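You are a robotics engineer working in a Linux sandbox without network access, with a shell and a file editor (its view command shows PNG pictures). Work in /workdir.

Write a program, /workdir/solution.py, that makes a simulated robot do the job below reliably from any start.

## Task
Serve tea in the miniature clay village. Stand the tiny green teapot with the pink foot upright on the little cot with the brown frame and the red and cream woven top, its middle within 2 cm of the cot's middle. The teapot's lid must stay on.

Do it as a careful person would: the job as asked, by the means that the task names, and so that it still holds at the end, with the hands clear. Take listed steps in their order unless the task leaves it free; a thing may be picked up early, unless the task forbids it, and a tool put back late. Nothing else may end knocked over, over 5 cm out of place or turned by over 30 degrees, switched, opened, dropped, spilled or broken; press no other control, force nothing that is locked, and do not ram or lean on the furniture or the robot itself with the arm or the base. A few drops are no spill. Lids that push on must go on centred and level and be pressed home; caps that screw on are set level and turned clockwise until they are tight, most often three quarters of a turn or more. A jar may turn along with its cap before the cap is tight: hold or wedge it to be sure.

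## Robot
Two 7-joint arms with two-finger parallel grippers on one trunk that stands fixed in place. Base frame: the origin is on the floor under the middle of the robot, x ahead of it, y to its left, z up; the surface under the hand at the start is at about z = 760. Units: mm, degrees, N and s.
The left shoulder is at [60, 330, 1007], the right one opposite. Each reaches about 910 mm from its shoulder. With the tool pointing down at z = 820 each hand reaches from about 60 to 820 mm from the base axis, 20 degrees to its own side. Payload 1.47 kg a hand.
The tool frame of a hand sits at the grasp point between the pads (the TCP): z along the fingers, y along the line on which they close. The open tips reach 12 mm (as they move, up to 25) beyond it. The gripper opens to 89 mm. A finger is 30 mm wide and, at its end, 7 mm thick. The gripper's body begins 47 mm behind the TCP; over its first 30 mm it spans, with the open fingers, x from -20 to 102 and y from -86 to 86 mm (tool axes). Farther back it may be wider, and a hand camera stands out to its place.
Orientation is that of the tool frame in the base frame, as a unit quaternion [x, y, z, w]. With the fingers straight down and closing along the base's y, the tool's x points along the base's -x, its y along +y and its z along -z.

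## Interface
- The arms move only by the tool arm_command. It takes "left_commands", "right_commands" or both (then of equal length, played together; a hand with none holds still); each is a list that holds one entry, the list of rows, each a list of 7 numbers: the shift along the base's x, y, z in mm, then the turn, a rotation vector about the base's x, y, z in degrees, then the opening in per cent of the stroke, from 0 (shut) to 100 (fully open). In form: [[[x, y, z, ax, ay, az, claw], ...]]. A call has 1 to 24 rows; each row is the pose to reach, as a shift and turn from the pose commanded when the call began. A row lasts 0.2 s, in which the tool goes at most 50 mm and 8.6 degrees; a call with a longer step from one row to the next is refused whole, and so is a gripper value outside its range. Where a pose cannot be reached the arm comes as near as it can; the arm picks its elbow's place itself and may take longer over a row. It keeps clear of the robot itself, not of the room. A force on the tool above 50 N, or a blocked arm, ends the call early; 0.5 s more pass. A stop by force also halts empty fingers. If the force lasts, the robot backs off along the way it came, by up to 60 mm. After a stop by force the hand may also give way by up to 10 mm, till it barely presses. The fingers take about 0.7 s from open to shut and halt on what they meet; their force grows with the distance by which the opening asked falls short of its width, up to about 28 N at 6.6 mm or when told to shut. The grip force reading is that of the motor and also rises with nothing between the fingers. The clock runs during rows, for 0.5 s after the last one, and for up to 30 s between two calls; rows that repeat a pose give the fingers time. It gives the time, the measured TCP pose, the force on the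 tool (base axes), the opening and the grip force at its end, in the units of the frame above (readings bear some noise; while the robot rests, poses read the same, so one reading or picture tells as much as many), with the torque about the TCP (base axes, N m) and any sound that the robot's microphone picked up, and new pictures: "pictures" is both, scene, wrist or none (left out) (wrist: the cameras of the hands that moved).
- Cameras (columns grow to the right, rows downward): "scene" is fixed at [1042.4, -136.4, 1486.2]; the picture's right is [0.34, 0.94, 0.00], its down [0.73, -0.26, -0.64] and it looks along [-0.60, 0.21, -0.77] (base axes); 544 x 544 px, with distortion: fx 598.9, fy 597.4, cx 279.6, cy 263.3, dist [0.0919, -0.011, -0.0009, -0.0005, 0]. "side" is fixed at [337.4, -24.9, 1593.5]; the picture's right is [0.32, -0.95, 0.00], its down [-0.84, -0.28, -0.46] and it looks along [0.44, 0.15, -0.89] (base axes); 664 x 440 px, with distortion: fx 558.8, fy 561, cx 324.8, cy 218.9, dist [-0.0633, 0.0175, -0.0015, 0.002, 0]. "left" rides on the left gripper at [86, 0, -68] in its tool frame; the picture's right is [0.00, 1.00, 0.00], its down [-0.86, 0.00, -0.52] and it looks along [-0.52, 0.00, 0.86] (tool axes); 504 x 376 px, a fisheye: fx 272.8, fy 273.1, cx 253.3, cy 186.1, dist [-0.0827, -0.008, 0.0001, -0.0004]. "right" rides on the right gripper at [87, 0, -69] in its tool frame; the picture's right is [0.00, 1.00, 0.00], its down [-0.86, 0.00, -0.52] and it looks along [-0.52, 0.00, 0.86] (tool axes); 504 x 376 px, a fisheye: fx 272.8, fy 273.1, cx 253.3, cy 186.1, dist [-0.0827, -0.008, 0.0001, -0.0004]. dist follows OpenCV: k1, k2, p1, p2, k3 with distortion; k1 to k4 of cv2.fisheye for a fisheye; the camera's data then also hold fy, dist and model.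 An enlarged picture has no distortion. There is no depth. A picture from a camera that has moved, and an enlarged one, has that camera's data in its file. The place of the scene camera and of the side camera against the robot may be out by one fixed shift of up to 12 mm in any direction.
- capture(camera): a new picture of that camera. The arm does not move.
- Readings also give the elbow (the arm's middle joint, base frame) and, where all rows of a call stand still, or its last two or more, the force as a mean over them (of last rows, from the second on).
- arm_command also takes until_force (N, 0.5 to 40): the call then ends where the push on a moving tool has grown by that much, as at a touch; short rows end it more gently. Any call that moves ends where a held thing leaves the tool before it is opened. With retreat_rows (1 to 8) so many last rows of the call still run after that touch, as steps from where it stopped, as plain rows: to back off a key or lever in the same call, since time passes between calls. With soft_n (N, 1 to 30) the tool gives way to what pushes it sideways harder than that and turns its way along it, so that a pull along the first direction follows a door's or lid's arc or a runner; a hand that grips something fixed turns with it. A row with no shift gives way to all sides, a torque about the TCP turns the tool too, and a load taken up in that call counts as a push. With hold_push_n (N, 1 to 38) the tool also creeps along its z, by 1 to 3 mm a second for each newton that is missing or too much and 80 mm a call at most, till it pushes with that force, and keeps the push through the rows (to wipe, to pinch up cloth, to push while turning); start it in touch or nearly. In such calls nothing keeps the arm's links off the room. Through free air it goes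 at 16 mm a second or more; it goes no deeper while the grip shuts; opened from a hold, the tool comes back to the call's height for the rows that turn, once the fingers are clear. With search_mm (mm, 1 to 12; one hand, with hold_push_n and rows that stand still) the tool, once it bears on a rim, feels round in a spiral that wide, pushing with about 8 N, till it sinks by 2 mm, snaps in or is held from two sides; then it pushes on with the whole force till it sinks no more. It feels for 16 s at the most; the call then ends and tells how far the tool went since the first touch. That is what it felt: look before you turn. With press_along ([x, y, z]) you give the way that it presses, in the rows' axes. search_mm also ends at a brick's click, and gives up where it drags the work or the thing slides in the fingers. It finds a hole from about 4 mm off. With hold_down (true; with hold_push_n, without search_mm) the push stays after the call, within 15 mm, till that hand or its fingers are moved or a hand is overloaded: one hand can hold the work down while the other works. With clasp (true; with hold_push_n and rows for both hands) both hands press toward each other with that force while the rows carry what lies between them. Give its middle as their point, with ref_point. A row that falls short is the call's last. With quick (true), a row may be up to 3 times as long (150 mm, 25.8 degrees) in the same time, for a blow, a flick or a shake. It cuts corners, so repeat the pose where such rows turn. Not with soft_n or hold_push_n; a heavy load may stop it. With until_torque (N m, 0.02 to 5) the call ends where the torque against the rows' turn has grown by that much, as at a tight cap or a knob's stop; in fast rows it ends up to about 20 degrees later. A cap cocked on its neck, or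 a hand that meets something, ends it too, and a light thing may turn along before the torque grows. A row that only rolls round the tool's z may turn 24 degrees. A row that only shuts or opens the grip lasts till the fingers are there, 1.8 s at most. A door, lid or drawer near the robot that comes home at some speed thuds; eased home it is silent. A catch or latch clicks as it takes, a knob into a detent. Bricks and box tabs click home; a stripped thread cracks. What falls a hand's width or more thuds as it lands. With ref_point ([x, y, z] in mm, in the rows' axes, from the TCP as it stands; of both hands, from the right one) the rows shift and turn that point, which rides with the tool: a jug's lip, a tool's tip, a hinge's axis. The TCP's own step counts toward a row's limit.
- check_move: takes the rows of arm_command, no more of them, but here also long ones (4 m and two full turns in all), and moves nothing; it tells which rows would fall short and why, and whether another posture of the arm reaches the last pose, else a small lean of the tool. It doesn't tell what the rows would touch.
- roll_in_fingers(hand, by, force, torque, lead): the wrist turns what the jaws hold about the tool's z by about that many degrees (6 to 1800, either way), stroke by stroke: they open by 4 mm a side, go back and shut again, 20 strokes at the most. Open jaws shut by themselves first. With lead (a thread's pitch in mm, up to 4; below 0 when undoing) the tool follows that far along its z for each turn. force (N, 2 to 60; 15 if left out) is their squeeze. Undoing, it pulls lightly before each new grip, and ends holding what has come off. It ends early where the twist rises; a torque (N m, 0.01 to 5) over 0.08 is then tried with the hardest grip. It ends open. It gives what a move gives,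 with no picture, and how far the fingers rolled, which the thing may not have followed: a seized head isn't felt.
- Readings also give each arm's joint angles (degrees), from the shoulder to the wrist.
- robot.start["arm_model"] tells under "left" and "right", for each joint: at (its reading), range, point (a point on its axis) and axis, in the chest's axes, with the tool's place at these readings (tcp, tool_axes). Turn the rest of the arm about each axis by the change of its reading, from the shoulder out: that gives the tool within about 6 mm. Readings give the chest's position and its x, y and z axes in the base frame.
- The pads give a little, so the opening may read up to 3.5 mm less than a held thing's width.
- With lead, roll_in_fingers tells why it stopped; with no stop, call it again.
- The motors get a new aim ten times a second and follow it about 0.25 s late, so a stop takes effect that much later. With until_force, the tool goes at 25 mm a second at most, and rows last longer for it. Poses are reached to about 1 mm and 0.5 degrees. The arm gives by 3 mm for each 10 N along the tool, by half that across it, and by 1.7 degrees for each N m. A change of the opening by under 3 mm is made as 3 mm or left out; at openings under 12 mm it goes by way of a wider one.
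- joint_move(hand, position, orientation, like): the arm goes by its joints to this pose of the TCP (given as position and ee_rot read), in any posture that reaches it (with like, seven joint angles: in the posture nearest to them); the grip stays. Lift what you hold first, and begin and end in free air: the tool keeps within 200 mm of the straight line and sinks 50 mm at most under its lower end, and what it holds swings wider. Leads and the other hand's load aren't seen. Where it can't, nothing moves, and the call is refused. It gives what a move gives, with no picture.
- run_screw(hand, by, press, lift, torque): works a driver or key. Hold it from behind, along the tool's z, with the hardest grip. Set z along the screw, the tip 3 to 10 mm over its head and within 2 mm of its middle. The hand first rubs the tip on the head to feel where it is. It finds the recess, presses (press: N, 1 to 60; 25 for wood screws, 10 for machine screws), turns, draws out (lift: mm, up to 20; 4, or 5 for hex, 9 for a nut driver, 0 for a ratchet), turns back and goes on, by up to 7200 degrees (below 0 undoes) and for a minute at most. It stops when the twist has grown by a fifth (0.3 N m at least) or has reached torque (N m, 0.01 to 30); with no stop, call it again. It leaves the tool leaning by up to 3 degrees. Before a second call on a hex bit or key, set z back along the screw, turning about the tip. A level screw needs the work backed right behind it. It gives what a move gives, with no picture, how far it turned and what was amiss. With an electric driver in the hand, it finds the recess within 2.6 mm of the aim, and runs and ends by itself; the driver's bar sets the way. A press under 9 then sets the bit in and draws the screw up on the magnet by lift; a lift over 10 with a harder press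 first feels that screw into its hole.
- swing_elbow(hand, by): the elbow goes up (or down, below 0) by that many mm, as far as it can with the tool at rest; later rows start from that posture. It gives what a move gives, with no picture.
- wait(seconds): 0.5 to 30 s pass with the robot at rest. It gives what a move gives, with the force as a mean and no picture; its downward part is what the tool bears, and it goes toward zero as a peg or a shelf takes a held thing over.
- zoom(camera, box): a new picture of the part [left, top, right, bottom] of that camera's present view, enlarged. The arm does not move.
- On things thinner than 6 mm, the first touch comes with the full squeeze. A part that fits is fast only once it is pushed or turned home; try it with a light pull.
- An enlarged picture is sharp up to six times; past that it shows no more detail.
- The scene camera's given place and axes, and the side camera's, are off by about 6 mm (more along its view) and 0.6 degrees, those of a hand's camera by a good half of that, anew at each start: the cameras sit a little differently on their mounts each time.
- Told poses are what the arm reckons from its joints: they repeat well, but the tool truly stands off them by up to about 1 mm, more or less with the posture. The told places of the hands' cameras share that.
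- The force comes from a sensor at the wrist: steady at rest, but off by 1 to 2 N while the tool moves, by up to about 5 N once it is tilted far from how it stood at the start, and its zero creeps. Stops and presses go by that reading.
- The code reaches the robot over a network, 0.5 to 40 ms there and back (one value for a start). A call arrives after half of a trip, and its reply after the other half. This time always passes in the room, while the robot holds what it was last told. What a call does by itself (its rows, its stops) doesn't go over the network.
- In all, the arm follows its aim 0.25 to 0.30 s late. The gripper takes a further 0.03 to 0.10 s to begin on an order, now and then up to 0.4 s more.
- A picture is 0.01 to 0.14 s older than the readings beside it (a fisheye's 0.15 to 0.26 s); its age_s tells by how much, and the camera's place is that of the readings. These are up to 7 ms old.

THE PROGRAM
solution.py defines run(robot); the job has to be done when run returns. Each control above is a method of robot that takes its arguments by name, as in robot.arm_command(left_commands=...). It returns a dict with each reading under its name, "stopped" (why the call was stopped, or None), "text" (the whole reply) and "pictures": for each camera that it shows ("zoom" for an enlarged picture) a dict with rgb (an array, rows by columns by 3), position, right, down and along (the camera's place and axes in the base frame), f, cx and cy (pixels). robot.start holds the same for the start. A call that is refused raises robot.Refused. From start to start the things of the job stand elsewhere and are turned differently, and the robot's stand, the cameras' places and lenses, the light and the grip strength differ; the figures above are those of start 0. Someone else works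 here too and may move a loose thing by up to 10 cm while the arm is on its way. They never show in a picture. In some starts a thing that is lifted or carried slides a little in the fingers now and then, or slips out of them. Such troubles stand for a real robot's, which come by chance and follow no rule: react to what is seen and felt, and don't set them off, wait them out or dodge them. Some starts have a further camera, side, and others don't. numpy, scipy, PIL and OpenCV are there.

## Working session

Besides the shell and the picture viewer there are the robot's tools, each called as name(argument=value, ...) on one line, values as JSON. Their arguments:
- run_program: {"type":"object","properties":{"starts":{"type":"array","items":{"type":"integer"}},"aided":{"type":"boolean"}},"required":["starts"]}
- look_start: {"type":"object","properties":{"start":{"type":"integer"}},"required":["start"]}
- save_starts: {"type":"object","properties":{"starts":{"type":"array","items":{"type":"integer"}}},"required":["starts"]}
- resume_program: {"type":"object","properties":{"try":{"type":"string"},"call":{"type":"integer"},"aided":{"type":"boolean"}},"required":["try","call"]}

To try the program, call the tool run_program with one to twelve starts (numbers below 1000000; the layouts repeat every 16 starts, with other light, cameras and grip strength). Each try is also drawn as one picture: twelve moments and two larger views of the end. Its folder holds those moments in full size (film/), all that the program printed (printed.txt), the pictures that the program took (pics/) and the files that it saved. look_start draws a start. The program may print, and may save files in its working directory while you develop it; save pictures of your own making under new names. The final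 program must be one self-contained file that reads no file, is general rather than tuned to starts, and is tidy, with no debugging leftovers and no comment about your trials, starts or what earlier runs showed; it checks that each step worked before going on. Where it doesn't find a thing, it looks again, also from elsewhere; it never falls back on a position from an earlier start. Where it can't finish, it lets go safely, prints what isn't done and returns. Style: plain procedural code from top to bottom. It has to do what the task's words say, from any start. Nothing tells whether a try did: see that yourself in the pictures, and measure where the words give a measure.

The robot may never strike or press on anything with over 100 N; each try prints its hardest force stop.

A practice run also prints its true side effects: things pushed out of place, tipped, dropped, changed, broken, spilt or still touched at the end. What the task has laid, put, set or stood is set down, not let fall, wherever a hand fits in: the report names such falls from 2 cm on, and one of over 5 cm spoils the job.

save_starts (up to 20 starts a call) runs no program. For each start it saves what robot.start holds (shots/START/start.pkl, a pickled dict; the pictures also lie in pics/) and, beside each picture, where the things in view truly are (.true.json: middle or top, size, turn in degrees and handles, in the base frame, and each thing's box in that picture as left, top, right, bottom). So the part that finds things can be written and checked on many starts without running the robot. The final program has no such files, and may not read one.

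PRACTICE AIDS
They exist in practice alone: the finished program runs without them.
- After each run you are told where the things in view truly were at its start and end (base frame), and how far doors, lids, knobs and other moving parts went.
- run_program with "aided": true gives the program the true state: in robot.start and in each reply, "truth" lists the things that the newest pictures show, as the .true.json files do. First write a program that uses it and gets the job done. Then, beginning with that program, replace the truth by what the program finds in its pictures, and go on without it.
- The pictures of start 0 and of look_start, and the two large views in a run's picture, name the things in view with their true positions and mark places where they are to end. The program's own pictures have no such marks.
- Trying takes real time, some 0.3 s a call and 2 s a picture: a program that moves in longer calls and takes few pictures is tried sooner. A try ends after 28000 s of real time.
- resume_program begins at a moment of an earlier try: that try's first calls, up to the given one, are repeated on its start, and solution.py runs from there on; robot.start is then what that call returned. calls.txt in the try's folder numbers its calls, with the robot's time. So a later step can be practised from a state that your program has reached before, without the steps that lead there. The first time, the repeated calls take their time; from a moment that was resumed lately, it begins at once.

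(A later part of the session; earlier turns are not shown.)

View /workdir/pics/all_scene0.png

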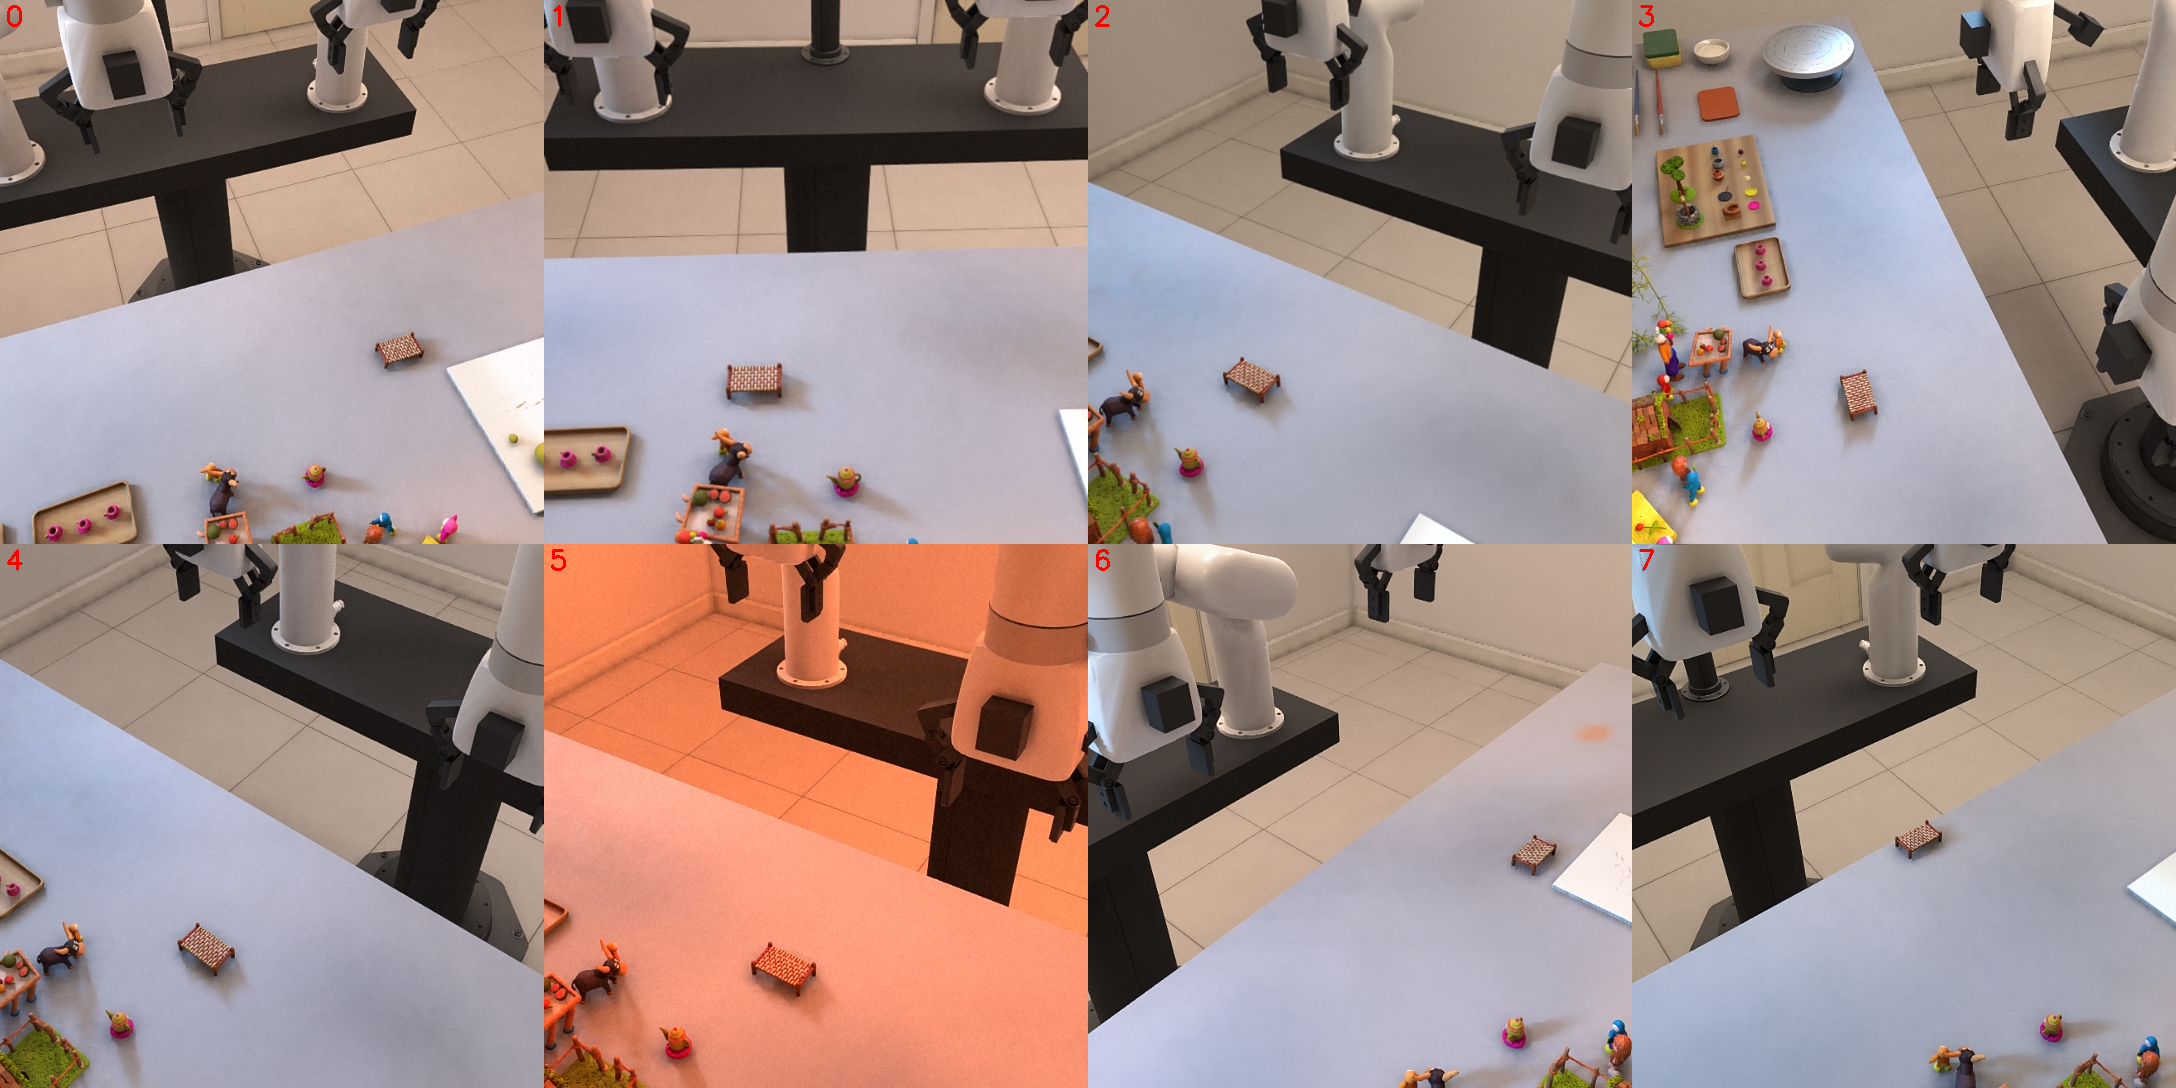

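View /workdir/pics/all_side0.png

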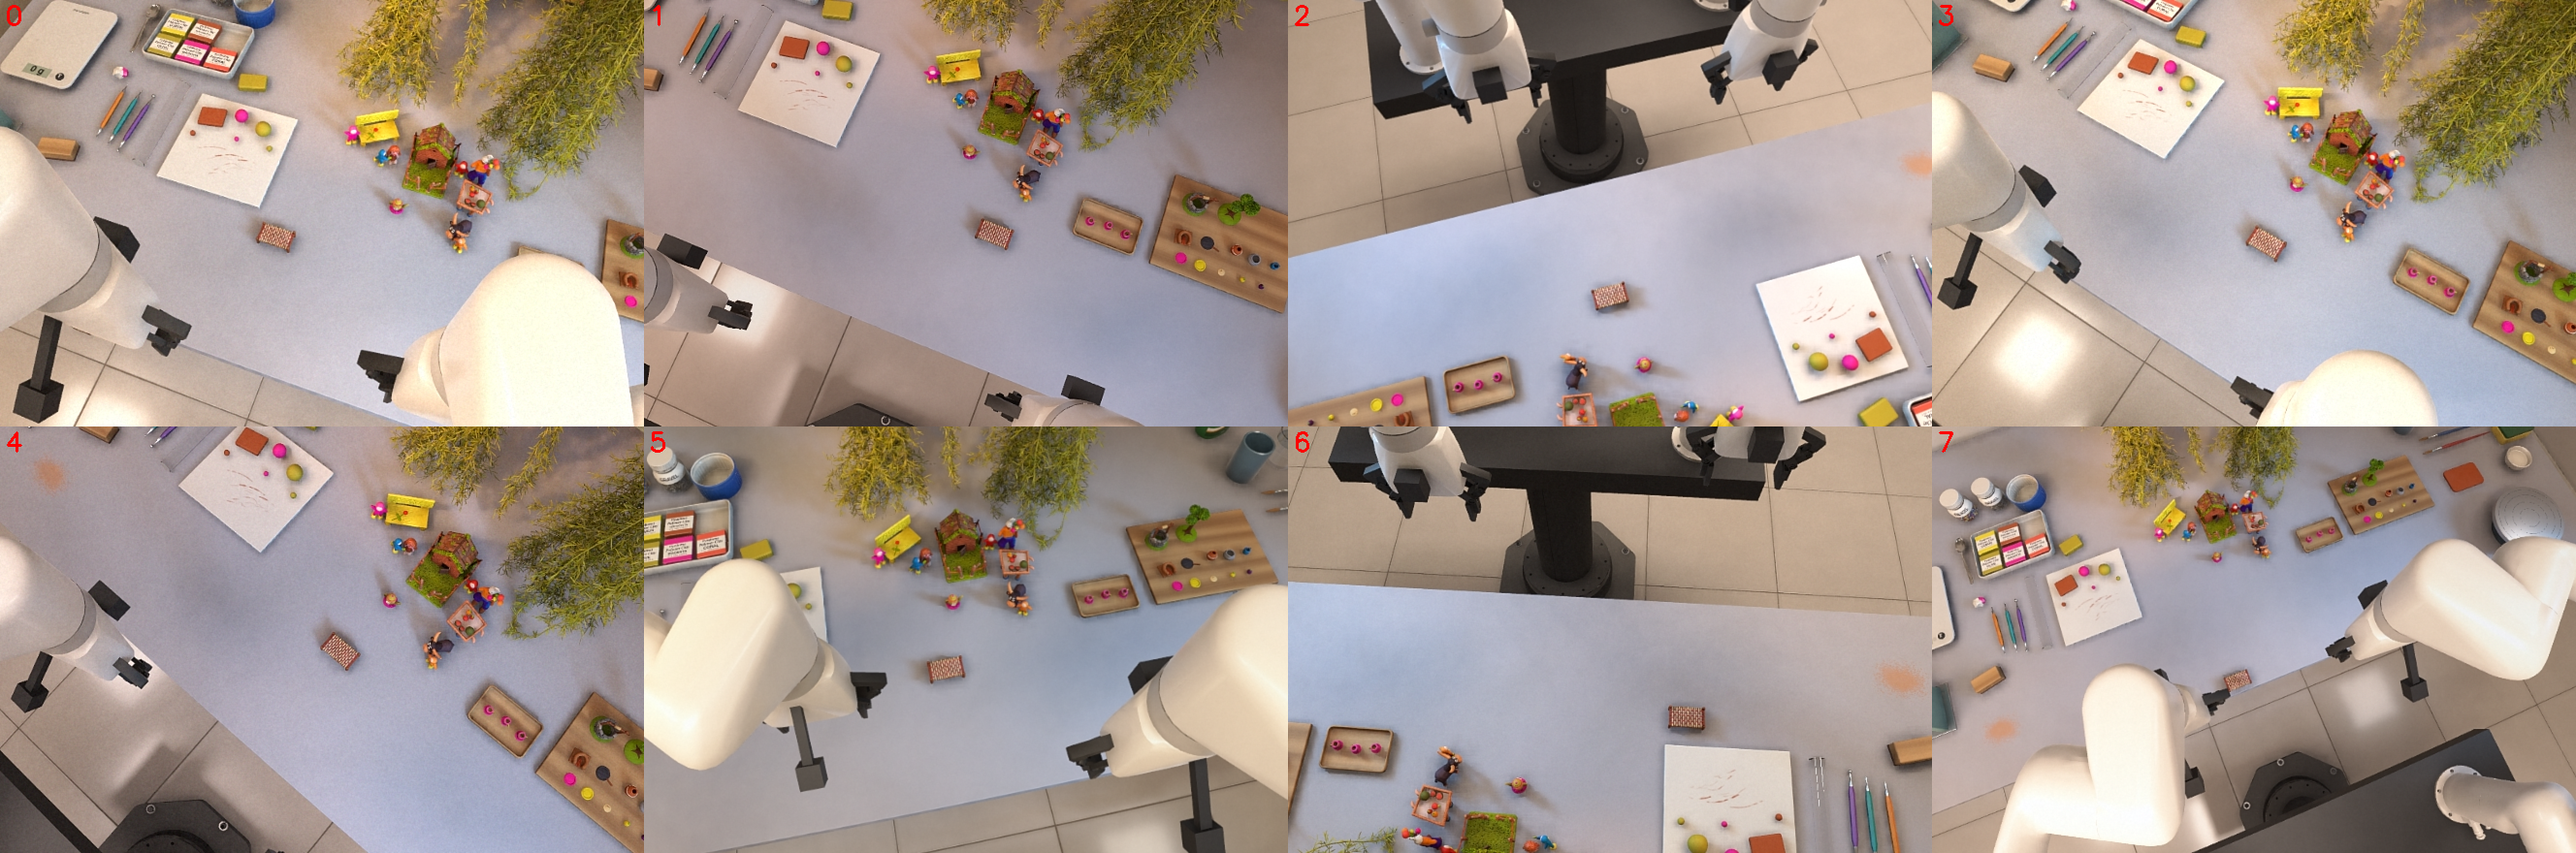

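```bash
cd /workdir; python3 -c "
import pickle,json,glob
for i in range(16):
    seen={}
    for f in sorted(glob.glob(f'shots/{i}/pics/*.true.json')):
        d=json.load(open(f))
        for t in d['things']:
            e=seen.setdefault(t['name']+str(t.get('centre',t.get('top'))),dict(t,cams=[]))
            if 'box' in t: e['cams'].append(f.split('_')[-1].split('.')[0])
    print(i)
    for k,t in seen.items():
      if 'teapot' in k or 'charpai' in k:
        print('   ',t['name'],t.get('centre',t.get('top')),t.get('size'),t.get('yaw'),t.get('foot_top_z'),t['cams'])
allt={}
for i in range(16):
    for f in sorted(glob.glob(f'shots/{i}/pics/*.true.json')):
        d=json.load(open(f))
        tp=[t for t in d['things'] if t['name']=='clay teapot'][0]
        for t in d['things']:
            c=t.get('centre',t.get('top'))
            if c and 'cot' not in t['name']: allt.setdefault((t['name'],round(c[0]-tp['centre'][0]),round(c[1]-tp['centre'][1])),(i,t.get('size'),t.get('yaw'),t.get('foot_top_z')))
for k,v in sorted(allt.items()): print(k,v)
"

```

```text
0
    clay teapot [804.0, -18.0, 771.0] [34.0, 24.0, 23.0] -86.0 [760.0, 783.0] ['right', 'scene', 'side']
    clay charpai cot [680.0, 161.0, 770.0] [59.0, 35.0, 19.0] -90.0 [760.0, 779.0] ['left', 'right', 'scene', 'side']
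1
    clay teapot [804.0, -18.0, 771.0] [34.0, 24.0, 23.0] -86.0 [760.0, 783.0] ['left', 'scene', 'side']
    clay charpai cot [680.0, -107.0, 770.0] [59.0, 35.0, 19.0] -90.0 [760.0, 779.0] ['left', 'right', 'scene', 'side']
2
    clay teapot [804.0, -68.0, 771.0] [34.0, 24.0, 23.0] -86.0 [760.0, 783.0] ['right', 'scene', 'side']
    clay charpai cot [680.0, -90.0, 770.0] [59.0, 35.0, 19.0] -90.0 [760.0, 779.0] ['left', 'right', 'scene', 'side']
3
    clay teapot [804.0, 32.0, 771.0] [34.0, 24.0, 23.0] -86.0 [760.0, 783.0] ['right', 'scene', 'side']
    clay charpai cot [680.0, 24.0, 770.0] [59.0, 35.0, 19.0] -90.0 [760.0, 779.0] ['left', 'right', 'scene', 'side']
    clay teapot lid [803.0, 34.0, 786.0] [12.0, 12.0, 13.0] -86.0 [779.0, 792.0] ['scene', 'side']
4
    clay teapot [804.0, -18.0, 771.0] [34.0, 24.0, 23.0] -86.0 [760.0, 783.0] ['left', 'right', 'scene', 'side']
    clay charpai cot [680.0, -7.0, 770.0] [59.0, 35.0, 19.0] -90.0 [760.0, 779.0] ['right', 'scene', 'side']
    clay teapot lid [803.0, -16.0, 786.0] [12.0, 12.0, 13.0] -86.0 [779.0, 792.0] ['scene', 'side']
5
    clay teapot [804.0, -18.0, 771.0] [34.0, 24.0, 23.0] -86.0 [760.0, 783.0] ['right', 'scene', 'side']
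    clay charpai cot [680.0, 20.0, 770.0] [59.0, 35.0, 19.0] -90.0 [760.0, 779.0] ['left', 'right', 'scene', 'side']
    clay teapot lid [803.0, -16.0, 786.0] [12.0, 12.0, 13.0] -86.0 [779.0, 792.0] ['scene', 'side']
6
    clay teapot [804.0, 32.0, 771.0] [34.0, 24.0, 23.0] -86.0 [760.0, 783.0] ['right', 'scene', 'side']
    clay charpai cot [680.0, 294.0, 770.0] [59.0, 35.0, 19.0] -90.0 [760.0, 779.0] ['left', 'right', 'scene', 'side']
    clay teapot lid [803.0, 34.0, 786.0] [12.0, 12.0, 13.0] -86.0 [779.0, 792.0] ['scene', 'side']
7
    clay teapot [804.0, -18.0, 771.0] [34.0, 24.0, 23.0] -86.0 [760.0, 783.0] ['left', 'right', 'scene', 'side']
    clay charpai cot [492.0, 50.0, 770.0] [59.0, 35.0, 19.0] -90.0 [760.0, 779.0] ['left', 'right', 'scene', 'side']
8
    clay teapot [804.0, 32.0, 771.0] [34.0, 24.0, 23.0] -86.0 [760.0, 783.0] ['right', 'scene', 'side']
    clay charpai cot [680.0, 284.0, 770.0] [59.0, 35.0, 19.0] -90.0 [760.0, 779.0] ['left', 'right', 'scene', 'side']
    clay teapot lid [803.0, 34.0, 786.0] [12.0, 12.0, 13.0] -86.0 [779.0, 792.0] ['scene', 'side']
9
    clay teapot [754.0, -18.0, 771.0] [34.0, 24.0, 23.0] -86.0 [760.0, 783.0] ['right', 'scene', 'side']
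    clay charpai cot [630.0, -115.0, 770.0] [59.0, 35.0, 19.0] -90.0 [760.0, 779.0] ['left', 'right', 'scene', 'side']
    clay teapot lid [753.0, -16.0, 786.0] [12.0, 12.0, 13.0] -86.0 [779.0, 792.0] ['scene', 'side']
10
    clay teapot [854.0, -68.0, 771.0] [34.0, 24.0, 23.0] -86.0 [760.0, 783.0] ['right', 'scene', 'side']
    clay charpai cot [730.0, 143.0, 770.0] [59.0, 35.0, 19.0] -90.0 [760.0, 779.0] ['left', 'scene', 'side']
11
    clay teapot [804.0, 32.0, 771.0] [34.0, 24.0, 23.0] -86.0 [760.0, 783.0] ['right', 'scene', 'side']
    clay charpai cot [572.0, 100.0, 770.0] [59.0, 35.0, 19.0] -90.0 [760.0, 779.0] ['left', 'right', 'scene', 'side']
    clay teapot lid [803.0, 34.0, 786.0] [12.0, 12.0, 13.0] -86.0 [779.0, 792.0] ['scene', 'side']
12
    clay teapot [754.0, -68.0, 771.0] [34.0, 24.0, 23.0] -86.0 [760.0, 783.0] ['left', 'right', 'scene', 'side']
    clay charpai cot [630.0, 82.0, 770.0] [59.0, 35.0, 19.0] -90.0 [760.0, 779.0] ['left', 'right', 'scene', 'side']
    clay teapot lid [753.0, -66.0, 786.0] [12.0, 12.0, 13.0] -86.0 [779.0, 792.0] ['scene', 'side']
13
    clay teapot [804.0, -68.0, 771.0] [34.0, 24.0, 23.0] -86.0 [760.0, 783.0] ['scene', 'side']
    clay charpai cot [564.0, 0.0, 770.0] [59.0, 35.0, 19.0] -90.0 [760.0, 779.0] ['left', 'right', 'scene', 'side']
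    clay teapot lid [803.0, -66.0, 786.0] [12.0, 12.0, 13.0] -86.0 [779.0, 792.0] ['scene', 'side']
14
    clay teapot [804.0, -18.0, 771.0] [34.0, 24.0, 23.0] -86.0 [760.0, 783.0] ['left', 'right', 'scene', 'side']
    clay charpai cot [680.0, -57.0, 770.0] [59.0, 35.0, 19.0] -90.0 [760.0, 779.0] ['left', 'right', 'scene', 'side']
15
    clay teapot [804.0, -18.0, 771.0] [34.0, 24.0, 23.0] -86.0 [760.0, 783.0] ['right', 'scene', 'side']
    clay charpai cot [508.0, 50.0, 770.0] [59.0, 35.0, 19.0] -90.0 [760.0, 779.0] ['left', 'right', 'scene', 'side']
('acrylic roller', 31, 468) (5, [200.0, 25.0, 25.0], 0.0, [760.0, 785.0])
('blue clay figurine', 81, 52) (5, [33.0, 18.0, 45.0], -90.0, [760.0, 805.0])
('clay apple', 51, -119) (6, [7.0, 7.0, 9.0], -90.0, [797.0, 806.0])
('clay cooking stove', -11, -394) (1, [30.0, 26.0, 11.0], -82.0, [768.0, 779.0])
('clay doll', 90, 35) (5, [25.0, 15.0, 48.0], -90.0, [760.0, 808.0])
('clay fruit cart', 42, -121) (6, [60.0, 58.0, 41.0], -90.0, [760.0, 801.0])
('clay griddle', -7, -442) (13, [35.0, 23.0, 5.0], -110.0, [768.0, 773.0])
('clay ox', -15, -109) (0, [42.0, 47.0, 54.0], -90.0, [760.0, 814.0])
('clay plate', -47, -434) (1, [20.0, 20.0, 3.0], -90.0, [768.0, 771.0])
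('clay plate', -47, -400) (1, [20.0, 20.0, 3.0], -90.0, [768.0, 771.0])
('clay rose', 127, 85) (5, [16.0, 31.0, 6.0], -90.0, [773.0, 779.0])
('clay strawberry', 44, -111) (6, [13.0, 9.0, 8.0], -90.0, [797.0, 805.0])
('clay teacup with pressed-on saucer', -42, -300) (1, [18.0, 16.0, 12.0], -70.0, [764.0, 776.0])
('clay teacup with pressed-on saucer', -42, -236) (0, [18.0, 15.0, 10.0], -78.0, [764.0, 774.0])
('clay teacup with pressed-on saucer', -39, -268) (1, [17.0, 15.0, 11.0], -128.0, [764.0, 775.0])
('clay teapot', 0, 0) (0, [34.0, 24.0, 23.0], -86.0, [760.0, 783.0])
('clay teapot lid', -1, 2) (3, [12.0, 12.0, 13.0], -86.0, [779.0, 792.0])
('clay watermelon', 30, -130) (1, [14.0, 13.0, 13.0], -90.0, [797.0, 810.0])
('clay watermelon half', 26, -118) (1, [9.0, 9.0, 6.0], -90.0, [797.0, 803.0])
('clay watermelon half', 29, -108) (1, [11.0, 11.0, 7.0], -90.0, [797.0, 804.0])
('large ball stylus', 17, 520) (12, [144.0, 8.0, 10.0], -2.0, [758.0, 770.0])
('orange clay figurine', -42, -115) (0, [26.0, 15.0, 38.0], -90.0, [760.0, 798.0])
('pea of soft clay', 25, 402) (2, None, None, None)
('pea of soft clay', 38, 254) (2, None, None, None)
('pea of soft clay', 39, 319) (2, None, None, None)
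('pink clay figurine', 108, 118) (5, [27.0, 18.0, 47.0], -90.0, [760.0, 807.0])
('small wooden tray', -39, -267) (1, [110.0, 70.0, 9.0], -90.0, [760.0, 769.0])
('soft clay ball', 70, 278) (5, None, None, None)
('soft clay ball', 70, 279) (12, None, None, None)
('soft clay ball', 86, 328) (5, None, None, None)
('soft clay slab', 71, 383) (5, None, None, None)
('white work tile', 21, 328) (2, [200.0, 200.0, 7.0], -90.0, [760.0, 767.0])
```

View /workdir/pics/all_scene1.png

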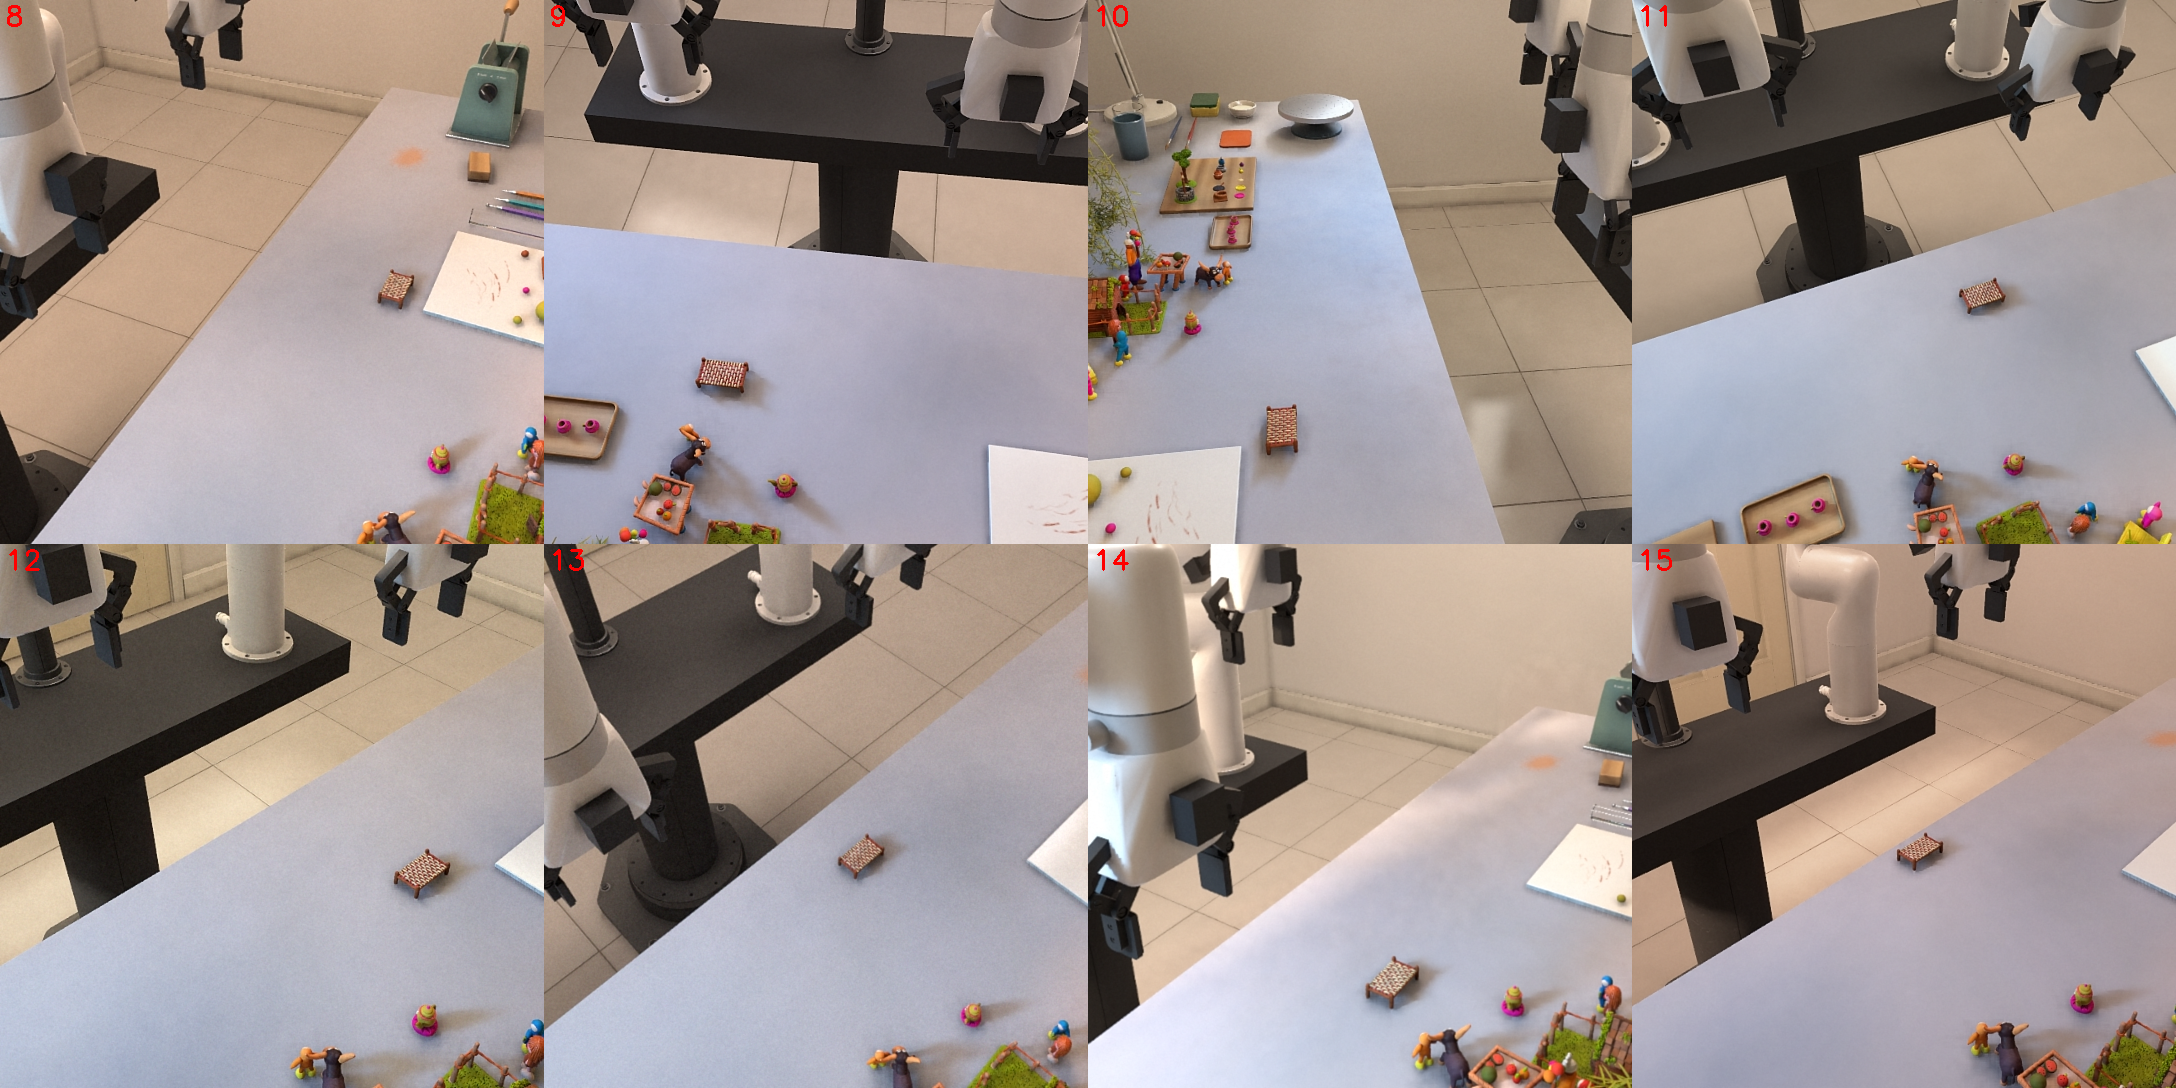

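```bash
cd /workdir; mkdir -p dev; cat > dev/lib.py <<'EOF'
import numpy as np, cv2, pickle, json
from scipy.spatial.transform import Rotation as Rot

def project(pic, P):
    P = np.atleast_2d(np.asarray(P, float)) - pic['position']
    x, y, z = P @ pic['right'], P @ pic['down'], P @ pic['along']
    a, b = x / z, y / z
    model = pic.get('model'); d = pic.get('dist')
    if model == 'fisheye':
        r = np.hypot(x, y) + 1e-9; t = np.arctan2(r, z)
        td = t * (1 + d[0]*t**2 + d[1]*t**4 + d[2]*t**6 + d[3]*t**8)
        a, b = x / r * td, y / r * td
    elif d is not None and np.any(d):
        r2 = a*a + b*b; k = 1 + d[0]*r2 + d[1]*r2**2 + d[4]*r2**3
        a, b = a*k + 2*d[2]*a*b + d[3]*(r2+2*a*a), b*k + d[2]*(r2+2*b*b) + 2*d[3]*a*b
    return np.stack([pic['f']*a + pic['cx'], pic.get('fy', pic['f'])*b + pic['cy']], -1)

def tool_rot(az, tilt):
    a, t = np.radians([az, tilt])
    h = np.array([np.cos(a), np.sin(a), 0.]); up = np.array([0, 0, 1.])
    z = h*np.sin(t) - up*np.cos(t); x = h*np.cos(t) + up*np.sin(t)
    return Rot.from_matrix(np.column_stack([x, np.cross(z, x), z]))

class Arm:
    def __init__(s, robot, hand):
        s.robot, s.hand, s.last = robot, hand, robot.start
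        s.claw = 100
    def pose(s):
        return np.array(s.last[s.hand+'_position']), Rot.from_quat(s.last[s.hand+'_ee_rot'])
    def rows(s, p, R, claw, step=45, turn=8):
        p0, R0 = s.pose(); d = np.asarray(p) - p0; rv = (R*R0.inv()).as_rotvec(degrees=True)
        n = int(max(1, np.ceil(np.linalg.norm(d)/step), np.ceil(np.linalg.norm(rv)/turn)))
        return [[*(d*k/n), *(rv*k/n), claw] for k in range(1, n+1)]
    def go(s, p, R, claw=None, step=45, turn=8, **kw):
        if claw is not None: s.claw = claw
        while True:
            rows = [[float(v) for v in r] for r in s.rows(p, R, s.claw, step, turn)]
            s.last = s.robot.arm_command(**{s.hand+'_commands': [rows[:24]]}, **kw)
            if len(rows) <= 24 or s.last['stopped']: return s.last
    def joint(s, p, R, **kw):
        s.last = s.robot.joint_move(hand=s.hand, position=[float(v) for v in p], orientation=[float(v) for v in R.as_quat()], **kw)
        return s.last

def zoom_at(robot, cam, pic, P, half):
    u, v = project(pic, P)[0]
    r = robot.zoom(camera=cam, box=[int(u-half), int(v-half), int(u-half)+2*half, int(v-half)+2*half])
    return r['pictures']['zoom'], r
EOF
cat dev/lib.py > solution.py; cat >> solution.py <<'EOF'

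def run(robot):
    st = robot.start
    T = np.array([804., -17, 774]); C = np.array([680., 161, 772])
    out = {}
    for cam in ('scene', 'side'):
        z, r = zoom_at(robot, cam, st['pictures'][cam], T, 30); out[cam+'_t'] = z
        print({k: (v if k != 'rgb' else v.shape) for k, v in z.items()}); print(r['text'])
        z, r = zoom_at(robot, cam, st['pictures'][cam], C, 45); out[cam+'_c'] = z
    A = Arm(robot, 'left')
    r = A.joint([560, 150, 950], tool_rot(-30, 30)); print(r['text'])
    p0, R0 = A.pose()
    for az, tilt in [(-25, 20), (-25, 40), (-66, 50), (-86, 50)]:
        rv = (tool_rot(az, tilt)*R0.inv()).as_rotvec(degrees=True)
        r = robot.check_move(left_commands=[[[*map(float, T-p0), *map(float, rv), 50]]])
        print(az, tilt, {k: v for k, v in r.items()})
    for i, (az, tilt, back, up) in enumerate([(-30, 45, 60, 40), (-60, 55, 50, 20), (-30, 45, 30, 30)]):
        R = tool_rot(az, tilt)
        r = A.go(T - R.apply([0, 0, back]) + [0, 0, up], R, pictures='both'); print(r['text'])
        out[f'w{i}'] = r['pictures']['left']
        z, r = zoom_at(robot, 'left', r['pictures']['left'], T, 50); out[f'z{i}'] = z
        print({k: (v if k != 'rgb' else v.shape) for k, v in z.items()})
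    pickle.dump(out, open('views.pkl', 'wb'))
EOF
```

```text
(no output)
```

run_program(starts=[0], aided=true)

```text
start 0: the program ran to its end; ended at 10 s after 15 calls; force stops 0; side effects: none; picture: runs/002_start0/film.png
truly, at the start (base frame, mm): clay teapot middle [804.0, -18.0, 771.0], turned -86.0 degrees; clay cot top [680.0, 161.0, 775.0], turned -90.0 degrees; clay charpai cot middle [680.0, 161.0, 770.0], turned -90.0 degrees; orange clay figurine middle [762.0, -133.0, 779.0], turned -90.0 degrees; clay ox middle [789.0, -127.0, 787.0], turned -90.0 degrees; clay teacup with pressed-on saucer middle [762.0, -254.0, 769.0], turned -78.0 degrees
truly, at the end (base frame, mm): clay teapot middle [804.0, -18.0, 771.0], turned -86.0 degrees; clay cot top [680.0, 161.0, 775.0], turned -90.0 degrees; clay teapot lid middle [803.0, -16.0, 786.0], turned -86.0 degrees; blue clay figurine middle [885.0, 34.0, 782.0], turned -90.0 degrees; clay doll middle [894.0, 17.0, 784.0], turned -90.0 degrees; clay ox middle [789.0, -127.0, 787.0], turned -90.0 degrees; clay watermelon half middle [833.0, -126.0, 800.0], turned -90.0 degrees; clay house door middle [900.0, -53.0, 773.0], turned to 38.0 degrees (shut 0.0, open 100.0); orange clay figurine middle [762.0, -133.0, 779.0], turned -90.0 degrees; clay watermelon half middle [830.0, -136.0, 800.0], turned -90.0 degrees; clay strawberry middle [848.0, -129.0, 801.0], turned -90.0 degrees; clay log house middle [904.0, -51.0, 797.0], turned -90.0 degrees; clay orange middle [859.0, -128.0, 803.0], turned -90.0 degrees; clay fruit cart middle [846.0, -139.0, 780.0], turned -90.0 degrees; clay apple middle [855.0, -137.0, 802.0], turned -90.0 degrees; clay watermelon middle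 [834.0, -148.0, 804.0], turned -90.0 degrees
truly, parts that move: clay house door turns from 0 (shut) to 100 (open) degrees: 38 at the start, 38 to 38 on the way, 38 at the end
110.2, -0.9, 76.8, -150.1]
right_elbow: [77.1, -326.0, 1303.9]
left joints allow a turn about the tool's z of: [210.0, -230.0]
chest position: [0.1, 0.0, 1007.0]
chest axes: [[1.0, -0.0001, 0.0], [0.0001, 1.0, 0.0], [0.0, 0.0, 1.0]]
{'position': array([778.6,  -3.8, 964.9]), 'right': array([-0.5088, -0.8609, -0.0009]), 'down': array([-0.8366,  0.4947, -0.2352]), 'along': array([ 0.203 , -0.1189, -0.9719]), 'f': 1311.8, 'cx': 268.7, 'cy': 129.8, 'age_s': 0.232, 'rgb': (504, 504, 3)}
t: 7.9
left_position: [783.8, 17.9, 823.6]
left_ee_rot: [0.768, -0.442, 0.402, 0.23]
left_force: [-0.5, 0.8, 1.5]
left_wrist_torque: [0.09, 0.08, 0.06]
left_grip_width: 88.8
left_grip_force: 0.1
left_joint angles: [-12.6, 68.7, 49.3, 76.8, 10.6, 11.9, -73.0]
left_elbow: [347.1, 353.1, 1081.9]
right_position: [448.3, -115.0, 1054.2]
right_ee_rot: [0.001, 1.0, 0.0, 0.0]
right_force: [-0.2, 0.0, 0.1]
right_wrist_torque: [-0.01, -0.02, 0.0]
right_grip_width: 88.8
right_grip_force: 0.1
right_joint angles: [36.6, -7.0, -7.2, 110.2, -0.9, 76.8, -150.1]
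right_elbow: [77.1, -326.0, 1303.9]
left joints allow a turn about the tool's z of: [140.0, -280.0]
chest position: [0.1, 0.0, 1007.0]
chest axes: [[1.0, 0.0, 0.0], [0.0, 1.0, 0.0], [0.0, 0.0, 1.0]]
{'position': array([779.8,  23. , 932.6]), 'right': array([-0.8642, -0.5033, -0.0031]), 'down': array([-0.4581,  0.7891, -0.4092]), 'along': array([ 0.2084, -0.3522, -0.9124]), 'f': 1295.8, 'cx': 258.6, 'cy': 69.6, 'age_s': 0.217, 'rgb': (504, 504, 3)}
t: 10.2
left_position: [786.1, -4.4, 824.4]
left_ee_rot: [0.892, -0.239, 0.37, 0.099]
left_force: [-0.4, 0.6, 1.4]
left_wrist_torque: [0.0, 0.1, 0.02]
left_grip_width: 88.8
left_grip_force: 0.0
left_joint angles: [24.3, 55.9, 3.1, 77.1, 24.5, 2.4, -29.1]
left_elbow: [307.0, 215.2, 1128.0]
right_position: [448.5, -114.6, 1054.3]
right_ee_rot: [0.001, 1.0, 0.0, 0.0]
right_force: [-0.1, -0.1, 0.0]
right_wrist_torque: [0.02, -0.01, 0.0]
right_grip_width: 88.8
right_grip_force: 0.0
right_joint angles: [36.6, -6.9, -7.1, 110.1, -0.9, 76.8, -150.1]
right_elbow: [77.1, -324.8, 1303.9]
left joints allow a turn about the tool's z of: [210.0, -230.0]
chest position: [0.1, 0.0, 1007.0]
chest axes: [[1.0, 0.0, 0.0], [0.0, 1.0, 0.0], [0.0, 0.0, 1.0]]
{'position': array([796.9, -11.3, 932.6]), 'right': array([-5.020e-01, -8.649e-01, -1.000e-04]), 'down': array([-0.8393,  0.4871, -0.2413]), 'along': array([ 0.2087, -0.1211, -0.9704]), 'f': 1273.4, 'cx': 243.1, 'cy': -4.2, 'age_s': 0.229, 'rgb': (504, 504, 3)}
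```

```bash
cd /workdir; ls -R runs/002_start0 | head -60; grep -v -E "^(right_|chest|left_(force|wrist|grip|elbow))" runs/002_start0/printed.txt | head -60 | cut -c1-700; python3 -c "
import pickle,cv2,numpy as np
o=pickle.load(open('runs/002_start0/views.pkl','rb'))
f=lambda k: cv2.resize(o[k]['rgb'][:,:,::-1],(504,504)) if k[0]!='w' else np.pad(o[k]['rgb'][:,:,::-1],((0,128),(0,0),(0,0)))
cv2.imwrite('pics/v.png',np.vstack([np.hstack([f(k) for k in ['scene_t','side_t','scene_c','side_c']]),np.hstack([f(k) for k in ['w1','z0','z1','z2']])]))
"
```

```text
runs/002_start0:
calls.txt
film
film.png
pics
printed.txt
solution.py
views.pkl

runs/002_start0/film:
00_0s.png
01_0s.png
02_6s.png
03_6s.png
04_6s.png
05_8s.png
06_8s.png
07_10s.png
08_10s.png
09_10s.png
10_10s.png
11_10s.png

runs/002_start0/pics:
000_left.json
000_left.png
000_right.json
000_right.png
000_scene.json
000_scene.png
000_side.json
000_side.png
001_zoom.json
001_zoom.png
002_zoom.json
002_zoom.png
003_zoom.json
003_zoom.png
004_zoom.json
004_zoom.png
010_left.json
010_left.png
010_scene.json
010_scene.png
011_zoom.json
011_zoom.png
012_left.json
012_left.png
012_scene.json
012_scene.png
013_zoom.json
013_zoom.png
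014_left.json
014_left.png
014_scene.json
014_scene.png
015_zoom.json
015_zoom.png
{'position': array([1042.4, -136.4, 1486.2]), 'right': array([0.3381, 0.9411, 0.    ]), 'down': array([ 0.7269, -0.2611, -0.6351]), 'along': array([-0.5977,  0.2147, -0.7724]), 'f': 5475.2, 'cx': 32.1, 'cy': -1611.5, 'age_s': 0.068, 'rgb': (544, 544, 3)}
9.14 times; it has an f, cx and cy of its own
{'position': array([ 337.4,  -24.9, 1593.5]), 'right': array([ 0.3203, -0.9473,  0.    ]), 'down': array([-0.8395, -0.2838, -0.4633]), 'along': array([ 0.4389,  0.1484, -0.8862]), 'f': 4109.9, 'cx': -288.1, 'cy': 285.4, 'age_s': 0.084, 'rgb': (441, 664, 3)}
7.35 times; it has an f, cx and cy of its own
t: 3.5
left_position: [559.8, 150.4, 950.2]
left_ee_rot: [0.934, -0.247, 0.25, 0.068]
left_joint angles: [24.3, -2.6, -4.8, 134.8, 15.9, 18.9, -24.0]
-25 20 {'stopped': None, 'text': 'left hand would fall short: row 1 (row 1: the arm is stretched; short by 18.0 mm and 1.0 degrees; no clear posture reaches the last pose from here; it does with the tool turned by [-13.0, -27.0, 0.0] degrees about the base axes)', 'left hand would fall short': 'row 1 (row 1: the arm is stretched; short by 18.0 mm and 1.0 degrees; no clear posture reaches the last pose from here; it does with the tool turned by [-13.0, -27.0, 0.0] degrees about the base axes)', 'truth': [{'name': 'clay teapot', 'centre': [804.0, -18.0, 771.0], 'size': [34.0, 24.0, 23.0], 'yaw': -86.0, 'tilt': 0, 'foot_top_z': [760.0, 783.0]}, {'name': 'clay cot', 'top': [680.0, 161.0, 775.0],
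-25 40 {'stopped': None, 'text': 'every row is in reach', 'every row is in reach': '', 'truth': [{'name': 'clay teapot', 'centre': [804.0, -18.0, 771.0], 'size': [34.0, 24.0, 23.0], 'yaw': -86.0, 'tilt': 0, 'foot_top_z': [760.0, 783.0]}, {'name': 'clay cot', 'top': [680.0, 161.0, 775.0], 'size': [46.0, 24.0], 'yaw': -90.0}, {'name': 'clay charpai cot', 'centre': [680.0, 161.0, 770.0], 'size': [59.0, 35.0, 19.0], 'yaw': -90.0, 'tilt': 0, 'foot_top_z': [760.0, 779.0]}, {'name': 'clay teapot lid', 'centre': [803.0, -16.0, 786.0], 'size': [12.0, 12.0, 13.0], 'yaw': -86.0, 'tilt': 0, 'foot_top_z': [779.0, 792.0]}, {'name': 'pea of soft clay', 'centre': [842.0, 236.0, 772.0], 'corners': [[847.0, 2
-66 50 {'stopped': None, 'text': 'every row is in reach', 'every row is in reach': '', 'truth': [{'name': 'clay teapot', 'centre': [804.0, -18.0, 771.0], 'size': [34.0, 24.0, 23.0], 'yaw': -86.0, 'tilt': 0, 'foot_top_z': [760.0, 783.0]}, {'name': 'clay cot', 'top': [680.0, 161.0, 775.0], 'size': [46.0, 24.0], 'yaw': -90.0}, {'name': 'clay charpai cot', 'centre': [680.0, 161.0, 770.0], 'size': [59.0, 35.0, 19.0], 'yaw': -90.0, 'tilt': 0, 'foot_top_z': [760.0, 779.0]}, {'name': 'clay teapot lid', 'centre': [803.0, -16.0, 786.0], 'size': [12.0, 12.0, 13.0], 'yaw': -86.0, 'tilt': 0, 'foot_top_z': [779.0, 792.0]}, {'name': 'pea of soft clay', 'centre': [842.0, 236.0, 772.0], 'corners': [[847.0, 2
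-86 50 {'stopped': None, 'text': 'left hand would fall short: row 1 (row 1: the arm is stretched; short by 25.0 mm and 4.0 degrees; no clear posture reaches the last pose from here; it does with the tool turned by [1.0, -19.0, 23.0] degrees about the base axes)', 'left hand would fall short': 'row 1 (row 1: the arm is stretched; short by 25.0 mm and 4.0 degrees; no clear posture reaches the last pose from here; it does with the tool turned by [1.0, -19.0, 23.0] degrees about the base axes)', 'truth': [{'name': 'clay teapot', 'centre': [804.0, -18.0, 771.0], 'size': [34.0, 24.0, 23.0], 'yaw': -86.0, 'tilt': 0, 'foot_top_z': [760.0, 783.0]}, {'name': 'clay cot', 'top': [680.0, 161.0, 775.0], '
t: 5.7
left_position: [767.1, 3.5, 856.4]
left_ee_rot: [0.893, -0.243, 0.366, 0.1]
left_joint angles: [24.0, 48.2, 3.4, 85.0, 25.5, 2.6, -30.2]
left joints allow a turn about the tool's z of: [210.0, -230.0]
{'position': array([778.6,  -3.8, 964.9]), 'right': array([-0.5088, -0.8609, -0.0009]), 'down': array([-0.8366,  0.4947, -0.2352]), 'along': array([ 0.203 , -0.1189, -0.9719]), 'f': 1311.8, 'cx': 268.7, 'cy': 129.8, 'age_s': 0.232, 'rgb': (504, 504, 3)}
t: 7.9
left_position: [783.8, 17.9, 823.6]
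left_ee_rot: [0.768, -0.442, 0.402, 0.23]
left_joint angles: [-12.6, 68.7, 49.3, 76.8, 10.6, 11.9, -73.0]
left joints allow a turn about the tool's z of: [140.0, -280.0]
{'position': array([779.8,  23. , 932.6]), 'right': array([-0.8642, -0.5033, -0.0031]), 'down': array([-0.4581,  0.7891, -0.4092]), 'along': array([ 0.2084, -0.3522, -0.9124]), 'f': 1295.8, 'cx': 258.6, 'cy': 69.6, 'age_s': 0.217, 'rgb': (504, 504, 3)}
t: 10.2
left_position: [786.1, -4.4, 824.4]
left_ee_rot: [0.892, -0.239, 0.37, 0.099]
left_joint angles: [24.3, 55.9, 3.1, 77.1, 24.5, 2.4, -29.1]
left joints allow a turn about the tool's z of: [210.0, -230.0]
{'position': array([796.9, -11.3, 932.6]), 'right': array([-5.020e-01, -8.649e-01, -1.000e-04]), 'down': array([-0.8393,  0.4871, -0.2413]), 'along': array([ 0.2087, -0.1211, -0.9704]), 'f': 1273.4, 'cx': 243.1, 'cy': -4.2, 'age_s': 0.229, 'rgb': (504, 504, 3)}
```

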